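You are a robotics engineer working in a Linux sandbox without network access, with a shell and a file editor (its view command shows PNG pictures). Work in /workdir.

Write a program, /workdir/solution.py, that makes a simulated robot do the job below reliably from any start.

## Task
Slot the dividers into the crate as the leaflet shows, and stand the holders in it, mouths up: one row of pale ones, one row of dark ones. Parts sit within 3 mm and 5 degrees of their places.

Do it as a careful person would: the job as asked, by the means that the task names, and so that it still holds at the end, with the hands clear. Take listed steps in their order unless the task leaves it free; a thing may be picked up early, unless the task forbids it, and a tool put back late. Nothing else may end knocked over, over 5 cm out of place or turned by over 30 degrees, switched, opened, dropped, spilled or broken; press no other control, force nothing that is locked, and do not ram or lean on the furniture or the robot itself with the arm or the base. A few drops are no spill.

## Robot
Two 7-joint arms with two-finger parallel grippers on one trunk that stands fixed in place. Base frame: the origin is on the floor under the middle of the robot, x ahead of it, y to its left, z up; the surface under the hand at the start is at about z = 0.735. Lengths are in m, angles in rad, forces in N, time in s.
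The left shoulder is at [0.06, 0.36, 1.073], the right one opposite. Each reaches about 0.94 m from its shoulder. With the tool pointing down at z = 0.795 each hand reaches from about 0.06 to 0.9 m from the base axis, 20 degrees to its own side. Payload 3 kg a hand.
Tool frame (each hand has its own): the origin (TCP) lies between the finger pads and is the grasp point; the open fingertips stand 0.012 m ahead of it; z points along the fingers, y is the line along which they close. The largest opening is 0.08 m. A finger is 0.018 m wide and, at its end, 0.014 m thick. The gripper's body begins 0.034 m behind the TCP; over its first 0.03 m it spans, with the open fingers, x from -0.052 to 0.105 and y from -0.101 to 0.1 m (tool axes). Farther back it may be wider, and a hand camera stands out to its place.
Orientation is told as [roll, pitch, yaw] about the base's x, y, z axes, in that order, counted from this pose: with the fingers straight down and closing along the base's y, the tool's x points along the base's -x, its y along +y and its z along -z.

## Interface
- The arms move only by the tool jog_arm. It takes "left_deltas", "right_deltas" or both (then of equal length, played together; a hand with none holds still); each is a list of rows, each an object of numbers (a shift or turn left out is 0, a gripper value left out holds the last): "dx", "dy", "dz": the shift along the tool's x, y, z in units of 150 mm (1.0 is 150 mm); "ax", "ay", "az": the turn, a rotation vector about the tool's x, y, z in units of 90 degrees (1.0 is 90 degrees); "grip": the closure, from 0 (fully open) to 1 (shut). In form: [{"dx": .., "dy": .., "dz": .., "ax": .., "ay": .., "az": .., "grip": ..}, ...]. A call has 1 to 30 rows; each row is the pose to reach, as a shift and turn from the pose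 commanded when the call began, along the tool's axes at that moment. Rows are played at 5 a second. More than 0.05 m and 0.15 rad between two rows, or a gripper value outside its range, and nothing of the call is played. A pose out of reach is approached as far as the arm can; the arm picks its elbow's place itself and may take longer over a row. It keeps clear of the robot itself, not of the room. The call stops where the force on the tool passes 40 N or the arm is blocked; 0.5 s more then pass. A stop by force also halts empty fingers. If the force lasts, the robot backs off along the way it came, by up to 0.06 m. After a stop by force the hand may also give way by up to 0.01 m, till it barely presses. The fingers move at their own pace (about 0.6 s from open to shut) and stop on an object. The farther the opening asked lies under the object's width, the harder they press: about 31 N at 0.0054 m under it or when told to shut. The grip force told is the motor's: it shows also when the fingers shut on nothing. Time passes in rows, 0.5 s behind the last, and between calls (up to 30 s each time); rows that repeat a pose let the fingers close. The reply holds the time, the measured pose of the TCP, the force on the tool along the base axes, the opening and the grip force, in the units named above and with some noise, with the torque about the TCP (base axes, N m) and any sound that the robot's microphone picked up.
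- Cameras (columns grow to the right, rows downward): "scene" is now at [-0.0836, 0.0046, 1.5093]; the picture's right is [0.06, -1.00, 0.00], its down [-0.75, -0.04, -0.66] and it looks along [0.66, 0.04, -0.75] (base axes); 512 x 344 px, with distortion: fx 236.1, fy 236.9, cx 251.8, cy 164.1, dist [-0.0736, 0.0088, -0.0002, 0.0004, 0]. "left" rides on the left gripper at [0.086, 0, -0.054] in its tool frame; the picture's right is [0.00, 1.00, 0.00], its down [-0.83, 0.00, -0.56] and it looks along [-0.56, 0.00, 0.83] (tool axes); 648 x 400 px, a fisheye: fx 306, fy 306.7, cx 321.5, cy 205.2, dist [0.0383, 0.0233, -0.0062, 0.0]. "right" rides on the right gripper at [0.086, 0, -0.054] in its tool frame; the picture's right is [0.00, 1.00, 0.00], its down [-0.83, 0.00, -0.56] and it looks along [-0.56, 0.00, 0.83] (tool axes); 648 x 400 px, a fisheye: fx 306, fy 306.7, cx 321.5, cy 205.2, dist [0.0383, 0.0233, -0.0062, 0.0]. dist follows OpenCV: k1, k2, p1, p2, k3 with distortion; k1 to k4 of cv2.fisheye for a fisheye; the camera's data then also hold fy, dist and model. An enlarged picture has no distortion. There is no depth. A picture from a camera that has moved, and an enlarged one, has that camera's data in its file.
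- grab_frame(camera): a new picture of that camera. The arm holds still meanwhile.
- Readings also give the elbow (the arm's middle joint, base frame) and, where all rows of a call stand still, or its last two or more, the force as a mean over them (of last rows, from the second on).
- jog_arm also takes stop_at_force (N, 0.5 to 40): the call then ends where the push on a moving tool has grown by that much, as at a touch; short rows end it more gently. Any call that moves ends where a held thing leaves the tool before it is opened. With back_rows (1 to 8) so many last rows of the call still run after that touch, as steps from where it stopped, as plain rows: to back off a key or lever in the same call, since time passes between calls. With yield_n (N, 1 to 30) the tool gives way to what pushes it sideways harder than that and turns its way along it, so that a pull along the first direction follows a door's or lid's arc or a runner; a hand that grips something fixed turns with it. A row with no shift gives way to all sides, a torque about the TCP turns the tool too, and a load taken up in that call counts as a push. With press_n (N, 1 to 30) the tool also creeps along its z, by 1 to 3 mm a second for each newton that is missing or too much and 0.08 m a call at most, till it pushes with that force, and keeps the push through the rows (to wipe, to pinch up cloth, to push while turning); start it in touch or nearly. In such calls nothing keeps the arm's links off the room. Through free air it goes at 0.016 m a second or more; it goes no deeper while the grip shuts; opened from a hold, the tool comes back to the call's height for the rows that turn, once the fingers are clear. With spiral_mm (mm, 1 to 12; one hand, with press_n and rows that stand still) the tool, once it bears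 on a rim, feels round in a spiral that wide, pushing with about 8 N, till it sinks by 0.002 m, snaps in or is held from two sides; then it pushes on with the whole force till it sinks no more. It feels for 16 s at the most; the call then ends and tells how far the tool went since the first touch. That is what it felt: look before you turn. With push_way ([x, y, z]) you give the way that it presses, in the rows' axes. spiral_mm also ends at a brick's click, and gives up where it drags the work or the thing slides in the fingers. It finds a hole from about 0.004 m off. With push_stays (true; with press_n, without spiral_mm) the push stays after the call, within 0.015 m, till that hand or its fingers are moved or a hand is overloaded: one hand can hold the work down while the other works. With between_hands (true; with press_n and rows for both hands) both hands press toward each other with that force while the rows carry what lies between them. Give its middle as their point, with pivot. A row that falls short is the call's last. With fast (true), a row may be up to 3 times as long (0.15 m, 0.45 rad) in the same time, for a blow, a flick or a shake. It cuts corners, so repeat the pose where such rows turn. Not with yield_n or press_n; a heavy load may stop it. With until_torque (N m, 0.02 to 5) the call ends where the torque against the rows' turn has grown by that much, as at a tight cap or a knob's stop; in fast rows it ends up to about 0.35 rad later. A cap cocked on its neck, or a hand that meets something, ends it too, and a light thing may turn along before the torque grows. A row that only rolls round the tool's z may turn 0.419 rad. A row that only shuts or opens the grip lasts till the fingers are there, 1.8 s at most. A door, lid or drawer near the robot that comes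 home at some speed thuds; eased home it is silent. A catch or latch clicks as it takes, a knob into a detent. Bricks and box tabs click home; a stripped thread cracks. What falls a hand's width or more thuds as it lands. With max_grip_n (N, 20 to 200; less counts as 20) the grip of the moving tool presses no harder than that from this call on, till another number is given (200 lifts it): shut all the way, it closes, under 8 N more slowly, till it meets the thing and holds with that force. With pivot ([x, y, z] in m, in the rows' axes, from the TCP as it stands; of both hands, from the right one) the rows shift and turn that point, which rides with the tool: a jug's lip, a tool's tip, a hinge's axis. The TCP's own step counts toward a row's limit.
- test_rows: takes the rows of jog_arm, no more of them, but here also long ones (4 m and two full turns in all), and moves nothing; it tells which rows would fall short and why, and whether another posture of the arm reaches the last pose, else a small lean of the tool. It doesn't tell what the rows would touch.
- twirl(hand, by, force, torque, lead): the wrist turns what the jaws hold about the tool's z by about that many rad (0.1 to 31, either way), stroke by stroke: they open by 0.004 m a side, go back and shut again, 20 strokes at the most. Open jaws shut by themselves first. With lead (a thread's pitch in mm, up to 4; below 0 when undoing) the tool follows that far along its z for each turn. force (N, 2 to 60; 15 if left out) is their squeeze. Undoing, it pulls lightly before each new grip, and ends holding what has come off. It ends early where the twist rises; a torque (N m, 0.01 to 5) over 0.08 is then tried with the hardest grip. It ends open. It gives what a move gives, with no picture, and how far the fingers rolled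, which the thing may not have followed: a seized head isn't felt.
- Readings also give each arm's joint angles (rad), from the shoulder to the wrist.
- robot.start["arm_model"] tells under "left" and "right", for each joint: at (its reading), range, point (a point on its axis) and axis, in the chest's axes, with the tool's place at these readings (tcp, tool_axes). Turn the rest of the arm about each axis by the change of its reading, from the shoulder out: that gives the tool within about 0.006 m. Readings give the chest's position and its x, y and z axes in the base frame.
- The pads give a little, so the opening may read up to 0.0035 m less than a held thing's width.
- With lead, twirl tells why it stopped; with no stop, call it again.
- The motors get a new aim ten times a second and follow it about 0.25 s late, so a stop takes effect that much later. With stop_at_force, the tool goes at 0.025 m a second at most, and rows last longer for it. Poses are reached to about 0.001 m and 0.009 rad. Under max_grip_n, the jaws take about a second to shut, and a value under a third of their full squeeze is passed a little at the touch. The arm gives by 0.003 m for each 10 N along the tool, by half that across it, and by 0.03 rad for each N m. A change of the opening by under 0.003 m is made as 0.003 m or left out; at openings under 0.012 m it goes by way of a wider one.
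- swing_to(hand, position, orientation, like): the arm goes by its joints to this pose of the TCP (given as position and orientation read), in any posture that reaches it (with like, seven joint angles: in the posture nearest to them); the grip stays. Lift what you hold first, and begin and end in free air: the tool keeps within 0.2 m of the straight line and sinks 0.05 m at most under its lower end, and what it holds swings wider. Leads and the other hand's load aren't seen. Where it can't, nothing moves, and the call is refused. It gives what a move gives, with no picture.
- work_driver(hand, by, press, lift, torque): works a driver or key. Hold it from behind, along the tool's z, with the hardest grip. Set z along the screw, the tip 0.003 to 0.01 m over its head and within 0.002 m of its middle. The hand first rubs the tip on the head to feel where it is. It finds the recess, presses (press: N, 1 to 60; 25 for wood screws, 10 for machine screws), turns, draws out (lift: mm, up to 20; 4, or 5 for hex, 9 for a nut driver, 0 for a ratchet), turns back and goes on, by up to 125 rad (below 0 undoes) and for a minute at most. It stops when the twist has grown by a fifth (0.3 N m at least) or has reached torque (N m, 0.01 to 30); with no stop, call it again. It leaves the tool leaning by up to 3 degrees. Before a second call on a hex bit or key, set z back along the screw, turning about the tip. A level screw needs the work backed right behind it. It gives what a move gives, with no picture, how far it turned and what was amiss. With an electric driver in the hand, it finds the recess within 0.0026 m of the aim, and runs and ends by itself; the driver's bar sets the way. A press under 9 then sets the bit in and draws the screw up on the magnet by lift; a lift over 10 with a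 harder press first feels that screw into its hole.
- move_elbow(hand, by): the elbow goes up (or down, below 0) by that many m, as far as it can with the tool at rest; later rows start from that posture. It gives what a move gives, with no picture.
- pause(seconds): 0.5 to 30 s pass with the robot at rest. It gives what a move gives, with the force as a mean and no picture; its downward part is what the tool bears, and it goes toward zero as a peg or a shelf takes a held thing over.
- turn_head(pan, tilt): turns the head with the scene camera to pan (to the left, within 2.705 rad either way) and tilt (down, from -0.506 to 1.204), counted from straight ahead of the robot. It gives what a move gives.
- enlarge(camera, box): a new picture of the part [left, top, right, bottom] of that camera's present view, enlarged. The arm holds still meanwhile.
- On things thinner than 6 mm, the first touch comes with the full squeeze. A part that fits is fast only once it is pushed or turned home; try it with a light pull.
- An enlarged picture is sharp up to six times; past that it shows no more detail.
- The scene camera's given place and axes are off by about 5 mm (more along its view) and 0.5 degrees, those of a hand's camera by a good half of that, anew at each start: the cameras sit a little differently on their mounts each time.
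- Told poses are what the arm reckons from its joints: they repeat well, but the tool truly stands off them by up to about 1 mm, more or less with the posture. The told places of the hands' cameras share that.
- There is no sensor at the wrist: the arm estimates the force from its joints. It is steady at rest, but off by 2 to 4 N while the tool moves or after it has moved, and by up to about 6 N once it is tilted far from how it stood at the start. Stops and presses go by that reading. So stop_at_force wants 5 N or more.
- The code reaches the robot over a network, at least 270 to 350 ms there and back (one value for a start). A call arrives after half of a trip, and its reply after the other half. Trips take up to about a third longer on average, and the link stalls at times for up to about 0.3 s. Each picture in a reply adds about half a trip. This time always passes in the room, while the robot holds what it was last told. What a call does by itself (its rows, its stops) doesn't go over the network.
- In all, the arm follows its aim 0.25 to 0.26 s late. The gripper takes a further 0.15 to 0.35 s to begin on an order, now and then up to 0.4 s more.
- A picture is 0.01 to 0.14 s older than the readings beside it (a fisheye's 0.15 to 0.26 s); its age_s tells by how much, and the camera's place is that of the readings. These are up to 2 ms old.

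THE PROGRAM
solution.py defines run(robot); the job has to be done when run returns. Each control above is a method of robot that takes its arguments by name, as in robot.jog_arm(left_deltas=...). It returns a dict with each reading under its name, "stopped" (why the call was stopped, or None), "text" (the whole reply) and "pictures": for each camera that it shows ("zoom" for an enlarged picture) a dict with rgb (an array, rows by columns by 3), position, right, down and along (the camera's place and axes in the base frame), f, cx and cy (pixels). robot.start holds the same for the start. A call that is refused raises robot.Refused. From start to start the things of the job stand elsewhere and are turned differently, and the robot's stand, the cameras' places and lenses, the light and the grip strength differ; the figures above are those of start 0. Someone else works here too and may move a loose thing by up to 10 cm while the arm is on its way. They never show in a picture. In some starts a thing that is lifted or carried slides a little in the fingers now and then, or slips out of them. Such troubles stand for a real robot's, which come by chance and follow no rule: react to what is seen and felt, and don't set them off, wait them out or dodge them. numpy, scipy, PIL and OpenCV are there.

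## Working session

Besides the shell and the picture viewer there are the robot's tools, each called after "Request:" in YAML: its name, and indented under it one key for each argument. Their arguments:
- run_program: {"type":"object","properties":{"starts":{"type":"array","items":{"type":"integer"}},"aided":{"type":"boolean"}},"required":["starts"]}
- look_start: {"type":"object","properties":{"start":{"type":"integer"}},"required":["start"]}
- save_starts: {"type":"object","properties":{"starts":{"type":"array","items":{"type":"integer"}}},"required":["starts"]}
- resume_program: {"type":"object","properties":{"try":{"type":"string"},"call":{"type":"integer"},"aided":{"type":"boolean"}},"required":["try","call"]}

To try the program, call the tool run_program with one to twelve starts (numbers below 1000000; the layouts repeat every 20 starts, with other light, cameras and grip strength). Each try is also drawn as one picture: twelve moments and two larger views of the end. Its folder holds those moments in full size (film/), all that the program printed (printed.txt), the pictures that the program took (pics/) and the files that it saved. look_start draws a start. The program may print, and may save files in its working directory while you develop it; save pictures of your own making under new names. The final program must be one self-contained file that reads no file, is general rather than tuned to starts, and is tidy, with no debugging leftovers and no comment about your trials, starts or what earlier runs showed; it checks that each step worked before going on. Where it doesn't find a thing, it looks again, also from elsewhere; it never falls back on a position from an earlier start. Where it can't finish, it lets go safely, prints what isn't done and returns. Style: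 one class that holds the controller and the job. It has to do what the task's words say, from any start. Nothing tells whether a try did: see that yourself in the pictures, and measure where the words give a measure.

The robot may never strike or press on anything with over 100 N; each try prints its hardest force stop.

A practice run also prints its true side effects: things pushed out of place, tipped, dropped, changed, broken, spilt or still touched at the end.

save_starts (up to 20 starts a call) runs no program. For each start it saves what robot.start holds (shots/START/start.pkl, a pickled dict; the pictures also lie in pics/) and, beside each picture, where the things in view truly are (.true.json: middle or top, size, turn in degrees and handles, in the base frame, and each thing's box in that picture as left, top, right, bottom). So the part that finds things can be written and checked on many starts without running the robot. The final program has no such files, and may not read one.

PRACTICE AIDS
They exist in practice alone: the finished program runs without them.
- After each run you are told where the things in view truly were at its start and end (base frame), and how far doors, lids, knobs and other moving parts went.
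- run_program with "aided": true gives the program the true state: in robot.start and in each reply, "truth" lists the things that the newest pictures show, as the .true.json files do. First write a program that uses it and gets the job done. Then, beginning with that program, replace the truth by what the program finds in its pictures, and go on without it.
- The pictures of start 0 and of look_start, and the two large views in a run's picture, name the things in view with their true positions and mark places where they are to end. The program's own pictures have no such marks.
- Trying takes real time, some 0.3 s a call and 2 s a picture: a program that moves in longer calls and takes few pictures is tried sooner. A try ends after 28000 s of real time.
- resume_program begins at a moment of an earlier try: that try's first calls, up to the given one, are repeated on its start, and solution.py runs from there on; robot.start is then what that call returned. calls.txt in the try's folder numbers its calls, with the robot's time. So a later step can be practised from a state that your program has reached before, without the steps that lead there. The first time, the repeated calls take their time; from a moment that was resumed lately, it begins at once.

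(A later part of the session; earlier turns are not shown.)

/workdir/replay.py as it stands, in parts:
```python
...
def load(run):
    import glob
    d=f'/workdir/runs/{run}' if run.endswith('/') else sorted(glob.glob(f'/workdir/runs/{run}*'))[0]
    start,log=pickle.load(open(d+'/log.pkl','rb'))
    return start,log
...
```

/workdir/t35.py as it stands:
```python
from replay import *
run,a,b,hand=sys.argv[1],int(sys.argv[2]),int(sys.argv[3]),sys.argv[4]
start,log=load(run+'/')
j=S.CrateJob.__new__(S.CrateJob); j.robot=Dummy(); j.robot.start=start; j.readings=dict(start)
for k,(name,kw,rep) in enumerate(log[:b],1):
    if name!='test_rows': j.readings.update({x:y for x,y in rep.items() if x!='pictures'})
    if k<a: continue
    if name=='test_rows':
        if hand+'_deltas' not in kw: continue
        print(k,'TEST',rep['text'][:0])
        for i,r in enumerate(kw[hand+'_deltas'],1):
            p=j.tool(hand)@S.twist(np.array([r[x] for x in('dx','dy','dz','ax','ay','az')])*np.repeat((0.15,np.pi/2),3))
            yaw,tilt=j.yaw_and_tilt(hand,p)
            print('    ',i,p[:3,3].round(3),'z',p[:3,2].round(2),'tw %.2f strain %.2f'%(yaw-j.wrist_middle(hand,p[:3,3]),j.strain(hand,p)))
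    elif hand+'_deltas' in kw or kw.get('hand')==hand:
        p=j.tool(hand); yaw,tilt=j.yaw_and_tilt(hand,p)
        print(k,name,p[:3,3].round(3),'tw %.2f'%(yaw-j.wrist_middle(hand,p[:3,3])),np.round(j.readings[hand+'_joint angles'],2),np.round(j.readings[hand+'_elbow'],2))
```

```bash
cd /workdir && sed -n 820,1212p src/c_job.py
```

```text
            for at in x.max() * np.array([0.45, 0.85, 0.05]) if flat else ():
                yield 4 + 80 * abs(y), track @ upright(at, y, z[np.abs(x - at + 0.01) < 0.014].max()), True

    def strokes(self, part, spot, on_top, shift, then, extra, without):
        """All fit ways to set the fingertips' front edge on a spot and move them by `shift`."""
        plans = []
        for yaw, tilt in product(np.arange(4) * np.pi / 2, ((0, 0), (-0.37, 0), (0.37, 0), (0, -0.37), (0, 0.37))):
            axes = turn((*tilt, 0)) @ turn((0, 0, yaw)) @ TOOL_DOWN
            x, _, z = axes @ hand_solids(0)[[4, 6]].reshape(-1, 3).T
            start = spot @ frame((-x.max(), -FINGERTIP * axes[1, 2], -z.min()), axes)
            end = frame(shift) @ start
            for hand in HANDS:
                cost = self.cost(hand, start, 0, [part, *without] if on_top else without)
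                for share in (1, 0.67, 0.33) if cost < UNFIT else ():
                    cost = max(cost, self.cost(hand, frame(share * shift) @ start, 0, [part, *without]))
                cost += extra + 20 * np.linalg.norm(shift) + 4 * np.linalg.norm(tilt) + self.effort(hand, part, start)
                if cost < UNFIT:
                    plans.append(Record(cost=cost, hand=hand, part=part, grip=None, on_top=on_top,
                                        tools=[start, end, then]))
        return plans

    def clearing_plans(self, part, planners):
        """Plans that move a loose holder out of the way of a planner's work on this part."""
        holders = [p for p in self.parts if p.kind in HOLDERS and p.state == "loose" and p is not part]
        plans = next(filter(None, (planner(part, holders) for planner in planners)), None)
        if not plans:
            return []
        options = []
        for plan in sorted(plans, key=lambda plan: plan.cost)[:12]:
            lane = np.vstack([carry(pose, hand_solids(plan.grip.opening if plan.grip else 0))
                              for tool in plan.tools for pose in self.approach(tool)])
            blocking = [p for p in holders if distances(carry(p.pose, skin(p.model.hull, 0.005)), lane).min() < 0.005]
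            options.append((plan.cost + 3 * len(blocking), blocking or [p for p in holders if p.astray], lane))
        _, blocking, self.lane = min(options, key=lambda option: option[0])
        return ([plan for holder in blocking for plan in self.rescue_plans(holder)]
                or [plan for holder in blocking if holder.astray for plan in self.push_plans(holder)])

    def plans(self, kind):
        """Lists of moves toward placing a part of this kind, from the plainest to the last resort."""
        loose = [part for part in self.parts if part.kind == kind and part.state == "loose"]
        astray, standing = ([part for part in loose if part.astray == flag] for flag in (True, False))
        direct, rescue, push = self.direct_plans, self.rescue_plans, self.push_plans
        for parts, planners in ((astray, (direct, rescue)), (standing, (direct,)), (astray, (push,)),
                                (standing, (rescue,)), (astray, (partial(push, rise=0.1),))):
            for planner in planners:
                yield [plan for part in parts for plan in planner(part)]
            yield [plan for part in parts for plan in self.clearing_plans(part, planners)]

    def feasible(self, plan):
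        """Whether the arm can reach all of a plan, once the other hand has made room."""
        pick, put = plan.tools[:2]
        self.stand_by(OTHER[plan.hand], pick[:3, 3])
        return self.in_reach(plan.hand, [self.approach(pick)[3], pick, self.approach(pick)[-1],
                                         self.approach(put)[-1], put])

    def next_plan(self, kind):
        """The best next move that an arm can reach, as it stands or else from a plain posture."""
        for plans in filter(None, self.plans(kind)):
            for _ in range(2):
                plan = next(filter(self.feasible, sorted(plans, key=lambda plan: plan.cost)[:24]), None)
                if plan:
                    return plan
                self.park(*HANDS)
        return None

    # ---- handling parts

    def holding(self, hand):
        """Whether the part is still in the fingers; if not, it counts as lost."""
        load = self.held[hand]
        if load and (abs(self.opening(hand) - load.grip.width) > 0.004 + 0.08 * load.grip.width
                     or not self.squeezing(hand)):
            load.pose = self.tool(hand) @ load.grasp
            self.trace("lost", load, self.opening(hand))
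            load.state, self.held[hand] = "lost", None
            self.set_opening(hand, max(load.grip.opening, min(self.opening(hand) + 0.01, MAX_OPENING)))
        return self.held[hand] is not None

    def close_on(self, hand, part, grip):
        """Shuts the fingers. Returns whether they hold the part as planned."""
        self.set_opening(hand, 0)
        self.trace("gripped", part, self.opening(hand), grip.width)
        excess = self.opening(hand) - grip.width
        if not (self.squeezing(hand) and -0.003 - 0.05 * grip.width < excess < 0.004 + 0.024 * abs(grip.skew)):
            self.set_opening(hand, grip.opening)
            return False
        part.state, part.grip, part.grasp, self.held[hand] = "held", grip, inverse(grip.pose), part
        return True

    def hover(self, plan, opening):
        """Brings the hand over a part and measures it from there. Returns whether it is there."""
        hand, part, tool = plan.hand, plan.part, plan.tools[0]
        part.failures.append((hand, tool))
        above = tool @ upright(0, 0, -0.10)
        above[2, 3] += max(0, SAFE_LEVEL - 0.01 - carry(above, hand_skin(opening))[:, 2].min())
        if not self.travel(hand, above, opening):
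            return False
        views = [self.look(hand)]
        if part.astray or part.kind not in HOLDERS:
            views.append(self.zoom_on(part))
        if not self.update(part, views):
            part.state = "lost"
        return part.state == "loose"

    def push(self, plan):
        """Moves a part along gently with the fingertips. Afterwards it has to be found again."""
        hand, part, before = plan.hand, plan.part, plan.part.pose
        if not self.hover(plan, 0):
            return
        moved = carry(part.pose, middle(part.model)) - carry(before, middle(part.model))
        if np.linalg.norm(moved) > 0.005:
            return
        start, end = (upright(*moved[:2], 0) @ tool for tool in plan.tools[:2])
        press = dict(press_n=7, push_way=(-start[2, :3]).tolist()) if plan.on_top else {}
        self.move(hand, start @ upright(0, 0, -0.10))
        self.move(hand, upright(0, 0, -0.008 * plan.on_top) @ start, 0.005, stop_at_force=7)
        self.trace("push", plan.on_top, untwist(inverse(start) @ self.tool(hand)))
        if self.tool(hand)[2, 3] < start[2, 3] + 0.003 + 0.01 * plan.on_top:
            self.move(hand, frame((end - start)[:3, 3]) @ self.aim[hand], 0.005,
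                      stop_at_force=22 if press else 12, **press)
            self.aim[hand] = self.tool(hand)
            part.pose = upright(*(self.aim[hand] - start)[:2, 3], 0) @ part.pose
            self.trace("pushed", untwist(inverse(end) @ self.tool(hand)))
        self.move(hand, frame(0.004 * (start - end)[:3, 3] / np.linalg.norm(start - end)) @ self.aim[hand])
        self.back_off(hand, 0.10)
        part.state = "lost"

    def pick(self, plan):
        """Looks at the part from near, grips it and lifts it. Returns success."""
        hand, part, grip, tool = plan.hand, plan.part, plan.grip, plan.tools[0]
        if not self.hover(plan, grip.opening):
            return False
        goal = part.pose @ plan.symmetry @ grip.way_in
        if np.abs(goal - tool).max() > 0.002 and self.cost(hand, goal, grip.opening, [part]) > UNFIT:
            return False
        self.move(hand, goal @ upright(0, 0, -0.10 if part.astray else -0.035))
        self.move(hand, goal, 0.005, stop_at_force=8)
        short_by = np.linalg.norm(goal[:3, 3] - self.tool(hand)[:3, 3])
        self.trace("descended", short_by)
        if short_by > 0.005 or not self.close_on(hand, part, grip):
            self.back_off(hand, 0.08)
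            part.state = "lost"
            return False
        part.failures.pop()
        part.source = part.pose
        way = part.pose[:3, 2] if lean(part.pose) < 0.5 else UP
        self.move(hand, frame(0.06 * way) @ self.aim[hand], 0.012)
        return self.holding(hand)

    def release(self, hand, pose):
        """Opens the fingers on a part that rests at this pose, and draws the hand back."""
        load = self.held[hand]
        self.set_opening(hand, load.grip.opening)
        load.state, load.pose, self.held[hand] = "loose", pose, None
        self.back_off(hand, 0.10)

    def sight(self, hand):
        """Measures the crate and the part that is held over it. Returns the tool's pose in the
        picture and how far the part has moved in the fingers, or None if either is gone."""
        if not self.holding(hand):
            return None
        view = self.look(hand)
        self.held[hand].pose = view.tool @ self.held[hand].grasp
        if not (self.update_crate([view])
                or self.update_crate([view, self.look(OTHER[hand]), self.zoom_on(self.crate)])):
            return None
        moved = self.measure_load(hand, view)
        return None if moved is None else (view.tool, moved)

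    def align(self, hand, place, height, tolerance):
        """Brings the held part exactly over its place, going by the cameras. Returns success."""
        load = self.held[hand]
        for attempt in range(5):
            seen = self.sight(hand)
            if not seen:
                return False
            goal = upright(0, 0, height) @ self.crate.pose @ place @ inverse(load.grasp)
            ends = carry(load.grasp, load.model.hull[0, :4])
            off = np.abs(carry(goal, ends) - carry(seen[0], ends))
            self.trace("off", off.max(0))
            if off[:, :2].max() < tolerance + 0.0002 * attempt and off.max() < 0.003:
                return True
            if off[:, :2].max() > 0.03 and height < SAFE_HEIGHT:
                return False
            self.move(hand, goal @ inverse(seen[0]) @ self.aim[hand])
        return False

    def lower(self, hand, place, level):
        """Lowers the held part straight down to a level over its seat, or on to the seat.
        Returns whether it got there without shifting in the fingers."""
        load = self.held[hand]
        seat = (self.crate.pose @ place @ inverse(load.grasp))[2, 3]
        goal = upright(0, 0, seat + (level or -0.003) - self.aim[hand][2, 3]) @ self.aim[hand]
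        for force in (9,) if load.kind in HOLDERS else (10, 14, 18):
            self.move(hand, goal, 0.005, stop_at_force=force)
            left = self.tool(hand)[2, 3] - seat - level
            self.trace("lowered", level, left, self.readings[hand + "_ft_force"])
            if left < 0.002 or not self.holding(hand):
                break
        seen = self.sight(hand)
        return bool(seen) and seen[1] < 0.003 and left < 0.003

    def insert(self, hand, place):
        """One try at getting the held part from high over its place down on to the crate's floor."""
        load, rim = self.held[hand], CRATE_H - CRATE_FLOOR
        if load.kind in HOLDERS:
            return (self.align(hand, place, SAFE_HEIGHT, 0.0008)
                    and self.lower(hand, place, 0.02) and self.lower(hand, place, 0))
        return (self.align(hand, place, SAFE_HEIGHT, 0.004)
                and self.move(hand, upright(0, 0, rim + 0.01) @ self.crate.pose @ place @ inverse(load.grasp), 0.02)
                and self.align(hand, place, rim + 0.01, 0.0005)
                and self.lower(hand, place, rim - 0.01) and self.lower(hand, place, 0))

    def put(self, hand):
        """Puts the held part into the crate and checks that it sits there."""
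        load = self.held[hand]
        for _ in range(4):
            cost, place, suited = self.best_place(hand, load, load.grip, load.grasp)
            if cost > UNFIT:
                return
            over = upright(0, 0, SAFE_HEIGHT) @ self.crate.pose @ suited @ inverse(load.grasp)
            if self.travel(hand, over) and self.insert(hand, suited):
                self.release(hand, self.crate.pose @ suited)
                view = self.look(hand)
                self.update_crate([view])
                self.check(load, place, [view])
                return
            self.rise(hand, max(0, over[2, 3] - self.aim[hand][2, 3]), 0.01)
            if not self.holding(hand):
                return

    def set_down(self, hand, goal):
        """Sets the held part down at a pose outside the crate."""
        load = self.held[hand]
        high = upright(0, 0, SAFE_LEVEL - TABLE) @ goal
        self.travel(hand, high @ inverse(load.grasp))
        if self.holding(hand):
            self.measure_load(hand, self.look(hand))
            self.move(hand, high @ inverse(load.grasp))
            self.move(hand, upright(0, 0, -0.004) @ goal @ inverse(load.grasp), 0.005, stop_at_force=8)
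        if self.holding(hand):
            self.trace("set down", untwist(inverse(goal) @ self.tool(hand) @ load.grasp))
            self.release(hand, goal)
            load.astray = lean(goal) > 0.1
            if not self.update(load, [self.look(hand)]):
                load.state = "lost"

    def take_over_grip(self, giver, part):
        """The best pinch and symmetry by which the other hand can take the held divider, or None."""
        taker, options = OTHER[giver], []
        for pinch, symmetry in product(pinches(part.kind), symmetries(part.kind)):
            tool = part.pose @ symmetry @ pinch.pose
            gap, strain = hand_gap(part.grip, self.tool(giver), pinch, tool), self.strain(taker, tool)
            if gap > 0.003 and strain < 2:
                cost = self.best_place(taker, part, pinch, inverse(pinch.pose))[0]
                options.append((cost + pinch.cost + strain + 500 * max(0, 0.01 - gap), pinch, symmetry))
        return min(options, key=lambda option: option[0])[1:] if options else None

    def hand_over(self, plan):
        """Passes the held divider to the other hand. Returns success."""
        giver, taker, part = plan.hand, OTHER[plan.hand], plan.part
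        if not (self.travel(giver, plan.tools[1]) and self.holding(giver)):
            return False
        part.astray = True
        choice = self.measure_load(giver, self.look(giver)) is not None and self.take_over_grip(giver, part)
        if not choice:
            return False
        pinch, symmetry = choice
        near = part.pose @ symmetry @ pinch.pose @ upright(0, 0, -0.08)
        if not (self.cross(taker, near @ upright(0, 0, -0.08), pinch.opening) and self.move(taker, near)):
            return False
        self.measure_load(giver, self.look(giver))
        self.update(part, [self.look(taker), self.zoom_on(part)])
        goal = part.pose @ symmetry @ pinch.pose
        self.move(taker, goal @ upright(0, 0, -0.035))
        self.move(taker, goal, 0.005, stop_at_force=8)
        opening = part.grip.opening
        if not (self.holding(giver) and self.close_on(taker, part, pinch)):
            self.back_off(taker, 0.08)
            return False
        self.held[giver] = None
        self.set_opening(giver, opening)
        self.back_off(giver, 0.14)
        return self.holding(taker)

    def let_go(self, hand):
        """Sets down what the hand still holds: a holder on a bare spot and a divider in its rack,
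        or else where it was taken from, or wherever there is room for it as it hangs."""
        if not self.holding(hand):
            return
        load = self.held[hand]
        rests = (self.holder_rests(load) if load.kind in HOLDERS else
                 [(0, rack.pose) for rack in self.fixtures if rack.kind == load.kind + " rack"])
        hanging = frame(axes=TOOL_DOWN) @ load.grasp
        corners = carry(hanging, load.model.hull[0])
        hanging[:3, 3] -= *corners[:, :2].mean(0), corners[:, 2].min()
        rests += [(10 + cost, spot @ hanging) for cost, spot in self.bare_poses(load, 0.05, 8)]
        rests = [(cost, pose) for cost, pose in rests if self.stands_free(load, pose)] + [(8, load.source)]
        goal = self.best_rest(hand, load, load.grip, load.grasp, rests)[1]
        self.set_down(hand, load.source if goal is None else goal)

    def check(self, part, place, views):
        """Whether a part sits in this place. If so it counts as placed, else as loose or lost."""
        part.state, part.place, part.pose, part.astray = "placed", place, self.crate.pose @ place, False
        fit = fit_pose(views, part.model, part.pose, self.hiding(part), (0.003, 0.003, 0, 0, 0, 0.05))
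        miss = untwist(inverse(part.pose) @ fit.pose)
        self.trace("check", part, fit, miss)
        if fit.score < 0.45 and fit.count > 40:
            part.state = "lost"
        elif part.kind in HOLDERS:
            part.pose = fit.pose
            if np.hypot(*miss[:2]) > 0.0025 or abs(miss[5]) > np.radians(4):
                part.state, part.astray = "loose", True
        return part.state == "placed"

    def settle(self, part, views):
        """Counts a part as placed if it was found standing in one of its places."""
        for place, symmetry in product(self.free_places(part.kind), symmetries(part.kind)):
            miss = untwist(inverse(self.crate.pose @ place @ symmetry) @ part.pose)
            if np.linalg.norm(miss[:3]) < 0.003 and np.linalg.norm(miss[3:]) < np.radians(5):
                self.check(part, place, views)
                return

    def inspect(self, kinds):
        """Looks at the placed parts of these kinds from two sides. Returns whether all sit well."""
        hand = max(HANDS, key=lambda h: -abs(self.aim[h][1, 3] - self.crate.pose[1, 3]))
        yaw = heading(self.crate.pose) + np.pi / 2
        views = self.study(hand, self.crate.pose[:3, 3], yaw - SIDE[hand] * np.array([-0.5, 1.0]))
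        if not views or not self.update_crate(views):
            views = self.look_around()
            self.update_crate(views)
        return all([self.check(part, part.place, views) for part in self.parts
                    if part.kind in kinds and part.state == "placed"])

    # ---- the job

    def trace(self, *items):
        pass

    def carry_out(self, plan):
        hand = plan.hand
        if plan.grip is None:
            self.push(plan)
        elif self.pick(plan):
            if plan.grip.taker:
                if self.hand_over(plan):
                    self.put(OTHER[hand])
            elif plan.goal is None:
                self.put(hand)
            else:
                self.set_down(hand, plan.goal)
        for hand in HANDS:
            self.let_go(hand)

    def fill(self, kinds):
        """Places all parts of these kinds, kind after kind, and inspects them. Returns success."""
        stuck = False
        for _ in range(40):
            if stuck or any(part.state == "lost" for part in self.parts):
                self.find_lost(("lost", "missing") if stuck else ("lost",))
            kind = next((kind for kind in kinds if self.free_places(kind)), None)
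            if kind is None:
                if self.inspect(kinds):
                    return True
                continue
            plan = self.next_plan(kind)
            if plan:
                self.trace("plan", plan.part, plan.hand, plan.cost, plan.grip)
                self.carry_out(plan)
            elif stuck:
                return False
            stuck = not plan
        return False

    def run(self):
        try:
            done = self.get_bearings() and self.fill(("long", "short")) and self.fill(HOLDERS)
        except self.robot.Refused as refusal:
            print("The robot refused a call:", refusal)
            done = False
        for hand in HANDS:
            with suppress(self.robot.Refused):
                self.let_go(hand)
                self.park(hand)
        if done:
            print("Done: the dividers and both rows of holders are in the crate.")
        else:
            print("Not done. Still to be put into the crate:",
                  {kind: len(self.free_places(kind)) for kind in COUNTS})


def run(robot):
    CrateJob(robot).run()
```

```bash
cd /workdir && cat src/z_harness.py src/y_resume.py src/y_snap.py src/y_drill.py; cat ev.sh show.sh; ls runs | tail -30; python3 t35.py 025_start55 320 345 left 2>&1 | cut -c1-260 | head -60
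```

```text
# ======== development harness (not part of the final program)
import pickle as _pickle, time as _time
class _Spy:
    def __init__(s, robot):
        s.r = robot; s.start = robot.start; s.Refused = robot.Refused; s.n = 0; s.truth = robot.start.get("truth", []); s.log = []
        s.clock = 0; s.t0 = _time.time()
    def __getattr__(s, name):
        f = getattr(s.r, name)
        def call(**k):
            if s.n >= 900 or _time.time() - s.t0 > 3000: raise SystemExit('dev cap')
            out = f(**k); s.n += 1
            s.truth = out.get("truth", s.truth); s.clock = out.get("clock", s.clock)
            extra = [l for l in out["text"].split("\n") if l and not l.startswith(("clock", "left_", "right_", "chest", "head pan", "taken", "left joints", "right joints"))]
            extra = [e for e in extra if "has an f, cx" not in e and "every row" not in e and "as was asked" not in e and "stops so far" not in e]
            if extra: print(f"   [{s.n}] TEXT", [e.split("; the commanded")[0] for e in extra])
            kept = {a: b for a, b in out.items() if a != "text" or name == "test_rows"}
            kept["pictures"] = {c: dict(p, rgb=cv2.imencode(".png", p["rgb"])[1]) for c, p in out.get("pictures", {}).items()}
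            s.log.append((name, k, kept))
            return out
        return call
_NAMES = {"crate": "carrying crate", "long": "long divider", "short": "short divider", "pale": "bare holder", "dark": "stained holder", "leaflet": "leaflet"}
_HH = {"crate": .035, "long": .029, "short": .029, "pale": .059, "dark": .059, "leaflet": .1325}
def _fmt(job, x):
    if isinstance(x, Record) and hasattr(x, "kind"):
        if "rack" in x.kind: return x.kind
        c = carry(x.pose, (0, 0, _HH[x.kind])); t = [t for t in job.robot.truth if t["name"] == _NAMES[x.kind]]
        s = f"{x.kind}({c[0]:.3f},{c[1]:.3f},{c[2]:.3f} y{np.degrees(heading(x.pose)):.1f} l{np.degrees(lean(x.pose)):.1f} s{x.score:.2f}" + (f" b{x.bright:.0f}" if hasattr(x, "bright") else "")
        if t:
            t = min(t, key=lambda t: np.linalg.norm(c - t["centre"])); d = (c - t["centre"]) * 1000
            s += f" err {d[0]:.1f},{d[1]:.1f},{d[2]:.1f} {wrap(np.degrees(heading(x.pose)) - t['yaw'], 90 if x.kind in HOLDERS else 180):.1f}d t{t['tilt']}"
        return s + ")"
    if isinstance(x, Record) and hasattr(x, "way_in"): return f"grip[{np.round(x.pose[:3,3]*1000).tolist()} z{np.round(x.pose[:3,2],2).tolist()} w{x.width*1000:.0f} sk{x.skew}" + (f" taker{x.taker.pose[0,3]}]" if x.taker else "]")
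    if isinstance(x, Record) and hasattr(x, "count"): return f"fit[s{x.score:.2f} n{x.count:.0f} e{np.round(x.errors * 1000, 1).tolist()}]"
    if isinstance(x, np.ndarray): return "m" + str(np.round(x * 1000, 1).tolist())
    if isinstance(x, dict): return str({k: _fmt(job, v) for k, v in x.items()})
    if isinstance(x, list) and x and isinstance(x[0], Record): return "".join("\n      " + _fmt(job, v) for v in x)
    if isinstance(x, float): return f"{x:.4f}"
    return str(x)[:40] if items_short(x) else str(x)
def items_short(x): return isinstance(x, str) and x.startswith("stopped")
_CASES = []
def _trace(job, *items):
    if items[0] == "views":
        return
        load = job.held[items[1]]
        vs = [dict(camera=v.camera, pic=dict(v.lens, rgb=cv2.imencode(".png", v.lens["rgb"])[1]), told=v.told.copy(), error=v.error.copy(), hands=v.hands, tool=v.tool, opening=v.opening) for v in items[2]]
        _CASES.append(dict(n=job.robot.n, hand=items[1], kind=load.kind, grip=load.grip.pose, grasp=load.grasp.copy(), views=vs, others=hulls(job.things()),
                           truth=[t for t in job.robot.truth if t["name"] == _NAMES[load.kind]], things=[(t.kind, t.pose.copy()) for t in job.things()]))
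        return
    print(f"[{job.robot.n} {job.robot.clock:.0f}s]", *[_fmt(job, x) for x in items], flush=True)
    if items[0] in ("truth", "lost"):
        print("   TRUTH", [(t["name"][:5], t["centre"], t["yaw"], t["tilt"]) for t in job.robot.truth if t["tilt"]])
CrateJob.trace = _trace
def run(robot):
    spy = _Spy(robot); t0 = _time.time(); c0 = _time.process_time()
    job = CrateJob(spy)
    try:
        job.run()
    except SystemExit:
        print('DEV CAP')
    finally:
        print("real", round(_time.time() - t0), "cpu", round(_time.process_time() - c0), "calls", spy.n)
        print(" " * 2500)
        _pickle.dump(_CASES, open("cases.pkl", "wb"))
        _pickle.dump((robot.start, spy.log), open("log.pkl", "wb"))

# dev: goes on from a saved state
def run(robot):
    spy = _Spy(robot); t0 = _time.time(); c0 = _time.process_time()
    d, st, truth, _ = _pickle.load(open(open("/workdir/tmp/resume.txt").read().split()[0], "rb"))
    job = CrateJob.__new__(CrateJob); vars(job).update(d); job.lane = NO_SOLIDS; job.robot = spy; spy.start = st; spy.truth = truth
    for t in [job.crate, *job.fixtures, *job.parts]: t.model = MODELS[t.kind]
    job.fixtures = [f for f in job.fixtures if f.kind not in COUNTS] + [f for f in job.fixtures if f.kind in COUNTS]
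    try:
        targets = [p for p in job.parts if p.state == "lost" or p.state == "loose" and p.astray]
        for _ in range(10):
            if any(p.state == "lost" for p in job.parts) and not job.find_lost():
                job.trace("RESUME not found"); break
            left = [p for p in targets if p.state != "placed"]
            if not left:
                job.trace("RESUME ok"); break
            _pickle.dump(({k: v for k, v in vars(job).items() if k != "robot"}, st, spy.truth, None), open(f"snap_r{spy.n}.pkl", "wb"))
            plan = job.next_plan(left[0].kind)
            if plan is None:
                job.trace("RESUME no plan"); break
            job.trace("plan", plan.part, plan.hand, plan.cost, plan.grip)
            job.carry_out(plan)
        job.park(*HANDS)
    except SystemExit:
        print("DEV CAP")
    finally:
        print("real", round(_time.time() - t0), "cpu", round(_time.process_time() - c0), "calls", spy.n, " " * 2500)
        _pickle.dump((st, spy.log), open("log.pkl", "wb"))

# dev: saves the state at each search and rescue
def _snap(job):
    _pickle.dump(({k: v for k, v in vars(job).items() if k != "robot"}, dict(job.robot.start), job.robot.truth, None), open(f"snap_{job.robot.n}.pkl", "wb"))
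_find_lost, _next_plan = CrateJob.find_lost, CrateJob.next_plan
def _find_t(job, *a):
    _snap(job); return _find_lost(job, *a)
def _next_t(job, kind):
    if any(p.astray and p.state == "loose" for p in job.parts): _snap(job)
    return _next_plan(job, kind)
CrateJob.find_lost, CrateJob.next_plan = _find_t, _next_t

# dev: lets parts fall on purpose at some point of the carry, to practise the recovery
_rng = None
_play = CrateJob.play
def _play_drop(job, hand, poses, opening=None, **options):
    load = job.held[hand]
    if load and job.drop_at is not None and not options and opening is None and load.grip.width < 0.01:
        path = np.cumsum(np.linalg.norm(np.diff([job.aim[hand][:3, 3]] + [p[:3, 3] for p in poses], axis=0), axis=1))
        k = int(np.searchsorted(path, job.drop_at))
        if k < min(len(poses), 26):
            poses = poses[:k + 2]
            rows = [job.row(hand, p, 0.02 if i >= k - 1 else None) for i, p in enumerate(poses + [poses[-1]] * 2)]
            job.readings.update(job.robot.jog_arm(**{hand + "_deltas": rows})); job.aim[hand] = job.tool(hand)
            job.drop_at = None
            job.set_opening(hand, 0); job.trace("DROP", job.tool(hand)[:3, 3])
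            return False
        job.drop_at -= path[-1]
    return _play(job, hand, poses, opening, **options)
CrateJob.play = _play_drop
def _snap(job):
    _pickle.dump(({k: v for k, v in vars(job).items() if k != "robot"}, dict(job.robot.start), job.robot.truth, None), open(f"snap_{job.robot.n}.pkl", "wb"))
_pick, _find_lost, _next_plan, _init = CrateJob.pick, CrateJob.find_lost, CrateJob.next_plan, CrateJob.__init__
def _init_drill(job, robot):
    global _rng
    _init(job, robot); job.drop_at = None; job.picks = {}
    _rng = np.random.default_rng(int(abs(job.robot.start["left_position"][0]) * 1e4) + DRILL_SEED)
def _pick_drill(job, plan):
    job.drop_at = None; kind = plan.part.kind
    if plan.goal is None and not plan.part.astray:
        job.picks[kind] = job.picks.get(kind, 0) + 1
        if job.picks[kind] in DRILL.get(kind, ()): job.drop_at = _rng.uniform(*DRILL_RANGE)
    return _pick(job, plan)
def _find_drill(job, *a):
    job.drop_at = None; _snap(job); return _find_lost(job, *a)
def _next_drill(job, kind):
    if any(p.astray and p.state == "loose" for p in job.parts): _snap(job)
    return _next_plan(job, kind)
CrateJob.__init__, CrateJob.pick, CrateJob.find_lost, CrateJob.next_plan = _init_drill, _pick_drill, _find_drill, _next_drill
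DRILL, DRILL_SEED, DRILL_RANGE = dict(short=(1, 3, 5)), 6, (0.15, 0.215)
_fill = CrateJob.fill
CrateJob.fill = lambda job, kinds: kinds == HOLDERS or _fill(job, kinds)
#!/bin/bash
# ev.sh run [from to]
awk -v a=${2:-0} -v b=${3:-9999} '{ if (match($0,/^ *\[[0-9]+/)) { n=substr($0,RSTART,RLENGTH); gsub(/[^0-9]/,"",n); cur=n+0 } if (cur>=a && cur<=b) print }' runs/$1/printed.txt | grep -E "DROP|plan|fallen|standing|\] lost|TEXT|^real|one|drag|push|set down|CAP" | grep -vE "would fall|row 1'\]|plan .*l0\.0 .*w[56] sk0(\.0)?\] *$" | sed -E "s/ s0\.[0-9]+( b[0-9]+)? err/ err/; s/ e\[[^]]*\]//g; s/, /,/g; s/ [0-9]+s\]/]/; s/err [^t]* t/t/; s/stopped in row/stop/; s/the force on the tool passed its limit/force/; s/\(the readings.*//; s/([0-9]\.[0-9])[0-9]{3} /\1 /; s/\.0([],\ ])/\1/g; s/out of reach,approached as far as the arm can/oor/; s/ \(1 is at the shoulder\)//" | cut -c1-${W:-140}
#!/bin/bash
# show.sh run from to [pattern-to-drop]
awk -v a=$2 -v b=$3 '{ if (match($0,/^ *\[[0-9]+/)) { n=substr($0,RSTART,RLENGTH); gsub(/[^0-9]/,"",n); cur=n+0 } if (cur>=a && cur<=b) print }' runs/$1/printed.txt | grep -v '^ *$' | grep -vE "${4:-ZZZ}" | sed -E 's/ s0\.[0-9]+( b[0-9]+)? err/ err/; s/stopped in row ([0-9]+) \([a-z]+ hand\): the forc[e]?( on the tool changed by as much as was asked)?/stop\1/; s/ e\[[^]]*\]//g; s/, /,/g; s/ [0-9]+s\]/]/; s/(load [a-z]+)\([^ ]+ [^ ]+ [^ ]+/\1(/; s/(0\.[0-9][0-9])[0-9][0-9] /\1 /g;' | cut -c1-${W:-150}
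021_start3
021_start9
022_start46
022_start47
022_start48
022_start49
022_start50
022_start51
022_start52
022_start53
023_start1
023_start14
023_start16
023_start25
023_start3
023_start7
024_start1
024_start14
024_start21
024_start25
025_start54
025_start55
025_start56
025_start57
025_start58
025_start59
025_start60
025_start61
025_start62
025_start63
320 jog_arm [0.408 0.355 0.987] tw 0.88 [-0.77 -1.22  1.18  3.03  1.56  0.81 -0.8 ] [-0.09  0.11  1.21]
324 jog_arm [0.41  0.356 0.987] tw 0.94 [-0.73 -1.15  1.19  3.03  1.56  0.68 -0.73] [-0.1   0.12  1.23]
325 jog_arm [0.406 0.35  0.848] tw 1.52 [-1.15 -1.12  2.17  2.74  2.27  0.04 -0.34] [-0.    0.05  1.17]
326 jog_arm [0.405 0.349 0.834] tw 1.60 [-1.23 -1.12  2.25  2.67  2.28 -0.06 -0.27] [0.02 0.05 1.16]
327 jog_arm [0.405 0.349 0.834] tw 1.60 [-1.23 -1.12  2.25  2.67  2.28 -0.06 -0.27] [0.02 0.05 1.16]
328 jog_arm [0.348 0.293 0.894] tw 1.80 [-1.15 -0.65  2.25  2.73  2.27 -0.49 -0.36] [0.02 0.12 1.29]
330 TEST 
     1 [0.359 0.303 0.904] z [ 0.58  0.26 -0.77] tw 1.38 strain 1.22
     2 [0.37  0.313 0.915] z [ 0.44  0.03 -0.9 ] tw 0.96 strain 0.92
     3 [0.38  0.323 0.925] z [ 0.23 -0.05 -0.97] tw 0.55 strain 0.39
     4 [0.391 0.333 0.935] z [ 0.03  0.04 -1.  ] tw 0.13 strain 0.19
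     5 [0.394 0.337 0.835] z [ 0.03  0.04 -1.  ] tw 0.12 strain 0.20
     6 [0.394 0.337 0.975] z [ 0.03  0.04 -1.  ] tw 0.12 strain 0.17
     7 [0.458 0.231 0.979] z [ 0.04  0.02 -1.  ] tw -0.13 strain 0.07
     8 [0.521 0.125 0.983] z [ 0.05 -0.01 -1.  ] tw -0.47 strain 0.03
     9 [0.521 0.125 0.843] z [ 0.05 -0.01 -1.  ] tw -0.47 strain 0.04
331 TEST 
     1 [0.371 0.316 0.904] z [ 0.59  0.24 -0.77] tw 1.33 strain 1.22
     2 [0.394 0.34  0.915] z [ 0.45 -0.01 -0.9 ] tw 0.87 strain 0.68
     3 [0.417 0.363 0.925] z [ 0.2  -0.12 -0.97] tw 0.42 strain 0.22
     4 [0.44  0.387 0.935] z [-0.04 -0.04 -1.  ] tw -0.02 strain 0.10
     5 [0.436 0.383 0.835] z [-0.04 -0.04 -1.  ] tw -0.01 strain 0.11
     6 [0.436 0.383 0.975] z [-0.04 -0.04 -1.  ] tw -0.01 strain 0.09
     7 [0.51  0.249 0.979] z [-0.05 -0.02 -1.  ] tw -0.20 strain 0.04
     8 [0.583 0.115 0.983] z [-0.05  0.01 -1.  ] tw -0.50 strain 0.04
     9 [0.583 0.115 0.843] z [-0.05  0.01 -1.  ] tw -0.50 strain 0.03
332 jog_arm [0.418 0.367 0.944] tw 0.37 [ 1.55 -0.25 -1.52  2.4   2.86 -0.57 -3.31] [0.14 0.44 1.38]
333 TEST 
     1 [0.391 0.333 0.935] z [ 0.03  0.04 -1.  ] tw 0.12 strain 0.19
     2 [0.394 0.337 0.836] z [ 0.03  0.04 -1.  ] tw 0.11 strain 0.20
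     3 [0.394 0.337 0.976] z [ 0.03  0.04 -1.  ] tw 0.11 strain 0.17
     4 [0.457 0.23  0.98 ] z [ 0.05  0.02 -1.  ] tw -0.14 strain 0.07
     5 [0.519 0.124 0.983] z [ 0.05 -0.01 -1.  ] tw -0.48 strain 0.03
     6 [0.519 0.124 0.843] z [ 0.05 -0.01 -1.  ] tw -0.48 strain 0.04
334 TEST 
     1 [0.426 0.356 0.941] z [ 0.05 -0.14 -0.99] tw -0.24 strain 0.13
     2 [0.434 0.346 0.938] z [-0.05 -0.07 -1.  ] tw -0.85 strain 0.10
     3 [0.442 0.336 0.935] z [-0.04  0.03 -1.  ] tw -1.46 strain 0.11
     4 [0.439 0.339 0.835] z [-0.04  0.03 -1.  ] tw -1.47 strain 0.11
     5 [0.439 0.339 0.976] z [-0.04  0.03 -1.  ] tw -1.47 strain 0.11
     6 [0.581 0.114 0.983] z [-0.05  0.01 -1.  ] tw -0.51 strain 0.04
     7 [0.581 0.114 0.843] z [-0.05  0.01 -1.  ] tw -0.51 strain 0.03
335 TEST 
     1 [0.557 0.337 0.939] z [ 0.08 -0.08 -0.99] tw -0.07 strain 0.04
     2 [0.696 0.307 0.935] z [ 0.05  0.01 -1.  ] tw -0.54 strain 0.07
     3 [0.701 0.308 0.835] z [ 0.05  0.01 -1.  ] tw -0.54 strain 0.08
     4 [0.701 0.308 0.976] z [ 0.05  0.01 -1.  ] tw -0.54 strain 0.09
     5 [0.519 0.124 0.983] z [ 0.05 -0.01 -1.  ] tw -0.48 strain 0.03
     6 [0.519 0.124 0.843] z [ 0.05 -0.01 -1.  ] tw -0.48 strain 0.04
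336 TEST 
     1 [0.572 0.358 0.939] z [ 0.11 -0.05 -0.99] tw 0.67 strain 0.04
     2 [0.726 0.349 0.935] z [ 0.01 -0.05 -1.  ] tw 0.96 strain 0.14
     3 [0.727 0.344 0.835] z [ 0.01 -0.05 -1.  ] tw 0.97 strain 0.14
     4 [0.727 0.344 0.976] z [ 0.01 -0.05 -1.  ] tw 0.97 strain 0.16
     5 [0.679 0.267 0.978] z [-0.02 -0.04 -1.  ] tw 0.46 strain 0.08
     6 [0.63  0.19  0.981] z [-0.04 -0.02 -1.  ] tw -0.03 strain 0.05
     7 [0.581 0.114 0.983] z [-0.05  0.01 -1.  ] tw -0.51 strain 0.04
     8 [0.581 0.114 0.843] z [-0.05  0.01 -1.  ] tw -0.51 strain 0.03
337 jog_arm [0.418 0.367 0.943] tw 0.37 [ 1.55 -0.25 -1.52  2.4   2.86 -0.57 -3.31] [0.14 0.44 1.38]
339 jog_arm [0.418 0.367 0.943] tw 0.37 [ 1.55 -0.25 -1.52  2.4   2.86 -0.57 -3.31] [0.14 0.44 1.38]
```

```bash
cd /workdir && cat > t46.py <<'EOF'
import pickle, sys, glob, numpy as np
for run in sorted(glob.glob("runs/02[2-5]_*")):
    try: st, log = pickle.load(open(run + "/log.pkl", "rb"))
    except Exception as e: print(run, e); continue
    out = []
    for hand in ("left", "right"):
        w = [k + 1 for k, (n, a, r) in enumerate(log) if hand + "_joint angles" in r and np.abs(r[hand + "_joint angles"])[[0, 2, 4]].max() > 1.8]
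        segs = []
        for k in w:
            if segs and k - segs[-1][1] < 8: segs[-1][1] = k
            else: segs.append([k, k])
        out.append((hand[0], segs))
    sw = [(k + 1, a["hand"][0]) for k, (n, a, r) in enumerate(log) if n == "swing_to"]
    print(run[5:], len(log), out, "swings", sw)
print(st["arm_model"]["left"]["range"])
EOF
python3 t46.py
```

```text
022_start46 425 [('l', []), ('r', [])] swings []
022_start47 417 [('l', [[195, 230], [301, 309]]), ('r', [])] swings []
022_start48 412 [('l', []), ('r', [])] swings []
022_start49 380 [('l', [[364, 373]]), ('r', [[89, 177], [193, 193]])] swings [(194, 'r')]
022_start50 387 [('l', [[230, 275]]), ('r', [])] swings [(276, 'l')]
022_start51 386 [('l', [[231, 274], [317, 352]]), ('r', [])] swings []
022_start52 469 [('l', []), ('r', [[368, 369]])] swings []
022_start53 644 [('l', [[137, 182], [217, 236], [472, 474]]), ('r', [])] swings [(237, 'l')]
023_start1 281 [('l', []), ('r', [])] swings []
023_start14 315 [('l', [[267, 284]]), ('r', [[280, 285]])] swings [(285, 'l')]
023_start16 294 [('l', []), ('r', [[143, 160], [169, 169]])] swings []
023_start25 353 [('l', [[111, 115]]), ('r', [])] swings []
023_start3 396 [('l', []), ('r', [])] swings []
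023_start7 300 [('l', [[102, 102]]), ('r', [[135, 135]])] swings [(103, 'l'), (136, 'r')]
024_start1 337 [('l', []), ('r', [])] swings []
024_start14 347 [('l', [[238, 249]]), ('r', [])] swings []
024_start21 325 [('l', []), ('r', [[158, 161]])] swings [(162, 'r')]
024_start25 183 [('l', []), ('r', [[140, 140]])] swings [(141, 'r')]
025_start54 419 [('l', [[344, 361]]), ('r', [])] swings []
025_start55 485 [('l', [[325, 350], [375, 377], [402, 404], [413, 431], [456, 458], [483, 485]]), ('r', [[269, 277]])] swings []
025_start56 477 [('l', [[168, 170]]), ('r', [])] swings []
025_start57 399 [('l', [[174, 190], [221, 270]]), ('r', [])] swings []
025_start58 391 [('l', [[199, 199]]), ('r', [])] swings [(200, 'l')]
025_start59 467 [('l', [[392, 409], [418, 426]]), ('r', [])] swings []
025_start60 486 [('l', [[195, 247]]), ('r', [[392, 393]])] swings [(248, 'l')]
025_start61 376 [('l', []), ('r', [])] swings []
025_start62 427 [('l', [[367, 420]]), ('r', [[177, 210]])] swings []
025_start63 643 [('l', [[240, 240], [551, 551], [590, 590]]), ('r', [])] swings [(241, 'l'), (552, 'l'), (591, 'l')]
[[-2.86234, 2.86234], [-1.72788, 1.72788], [-2.86234, 2.86234], [0.10472, 3.03687], [-2.86234, 2.86234], [-0.57596, 3.12414], [-3.64774, 2.07694]]
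```

```bash
cd /workdir && cat > t47.py <<'EOF'
import pickle, sys, glob, numpy as np
for run in sorted(glob.glob("runs/02[25]_*")):
    st, log = pickle.load(open(run + "/log.pkl", "rb"))
    R = np.array(st["arm_model"]["left"]["range"])
    for hand in ("left", "right"):
        R = np.array(st["arm_model"][hand]["range"])
        J = np.array([r[hand + "_joint angles"] for n, a, r in log if hand + "_joint angles" in r])
        idx = [k + 1 for k, (n, a, r) in enumerate(log) if hand + "_joint angles" in r]
        E = np.array([r[hand + "_elbow"] for n, a, r in log if hand + "_joint angles" in r])
        w = np.abs(J[:, [0, 2, 4]]).max(1)
        if w.max() > 1.8:
            k = w.argmax()
            jumps = np.abs(np.diff(J[:, [0, 2, 4]], axis=0)).max(1)
            print(run[5:], hand[0], idx[k], J[k].round(2), E[k].round(2), "max jump", jumps.max().round(2), idx[jumps.argmax() + 1], "min elbow z", E[:, 2].min().round(2))
EOF
python3 t47.py
```

```text
022_start47 l 211 [-2.06 -0.62  2.19  2.26  0.89  0.64 -2.09] [0.22 0.2  1.3 ] max jump 1.12 232 min elbow z 1.23
022_start49 l 368 [-1.32 -0.49  2.27  2.32  0.64  0.56 -1.06] [0.07 0.16 1.33] max jump 0.96 351 min elbow z 1.32
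022_start49 r 160 [-1.65 -0.67  2.54  2.08  0.68  0.6   0.36] [ 0.12 -0.12  1.28] max jump 2.04 194 min elbow z 1.25
022_start50 l 268 [-1.59 -0.68  2.35  2.02  0.69  0.7  -1.22] [0.12 0.12 1.28] max jump 2.22 276 min elbow z 1.28
022_start51 l 269 [-1.65 -0.73  2.36  1.92  0.69  0.74 -1.28] [0.14 0.11 1.27] max jump 1.63 354 min elbow z 1.18
022_start52 r 368 [-1.6  -0.21  2.05  2.71  0.39  0.39  0.23] [ 0.14 -0.26  1.37] max jump 1.03 172 min elbow z 1.25
022_start53 l 229 [-2.03 -0.66  2.34  2.04  0.7   0.69 -1.62] [0.22 0.17 1.29] max jump 1.96 237 min elbow z 1.14
025_start54 l 356 [-1.74 -0.55  2.25  2.25  0.64  0.66 -0.17] [0.16 0.16 1.32] max jump 1.37 364 min elbow z 1.27
025_start55 l 332 [ 1.55 -0.25 -1.52  2.4   2.86 -0.57 -3.31] [0.14 0.44 1.38] max jump 3.77 332 min elbow z 1.12
025_start55 r 273 [-1.35 -0.81  2.03  2.18  1.03  0.8  -1.41] [ 0.08 -0.1   1.27] max jump 1.93 255 min elbow z 1.25
025_start56 l 168 [-1.64 -0.16  1.95  2.77  0.31  0.35  0.31] [0.14 0.28 1.38] max jump 0.9 171 min elbow z 1.28
025_start57 l 250 [-2.37 -0.9   2.09  1.98  1.    0.88 -1.2 ] [0.3  0.22 1.24] max jump 1.34 272 min elbow z 1.17
025_start58 l 199 [-1.96  1.08  1.87  2.11 -0.66  1.47 -1.36] [0.03 0.64 1.24] max jump 2.0 200 min elbow z 1.24
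025_start59 l 407 [-2.27 -0.52  2.21  2.36  0.82  0.56 -2.  ] [0.24 0.25 1.32] max jump 1.32 410 min elbow z 1.25
025_start60 l 240 [-1.92 -0.83  2.34  1.77  0.73  0.83 -1.12] [0.21 0.12 1.24] max jump 2.35 248 min elbow z 1.23
025_start60 r 392 [ 0.35  0.3   0.23  2.66 -1.9   0.71 -0.3 ] [ 0.21 -0.28  1.35] max jump 2.51 395 min elbow z 1.23
025_start62 l 403 [-2.46 -0.71  2.31  1.87  0.73  0.84 -2.48] [0.29 0.25 1.27] max jump 1.23 407 min elbow z 1.25
025_start62 r 196 [ 2.86 -1.16 -1.94  1.74 -1.19  1.16 -1.73] [ 0.37 -0.37  1.17] max jump 1.63 177 min elbow z 1.12
025_start63 l 590 [ 2.01  0.62 -2.49  2.41  0.38  1.26 -0.99] [0.05 0.22 1.37] max jump 2.33 591 min elbow z 1.17
```

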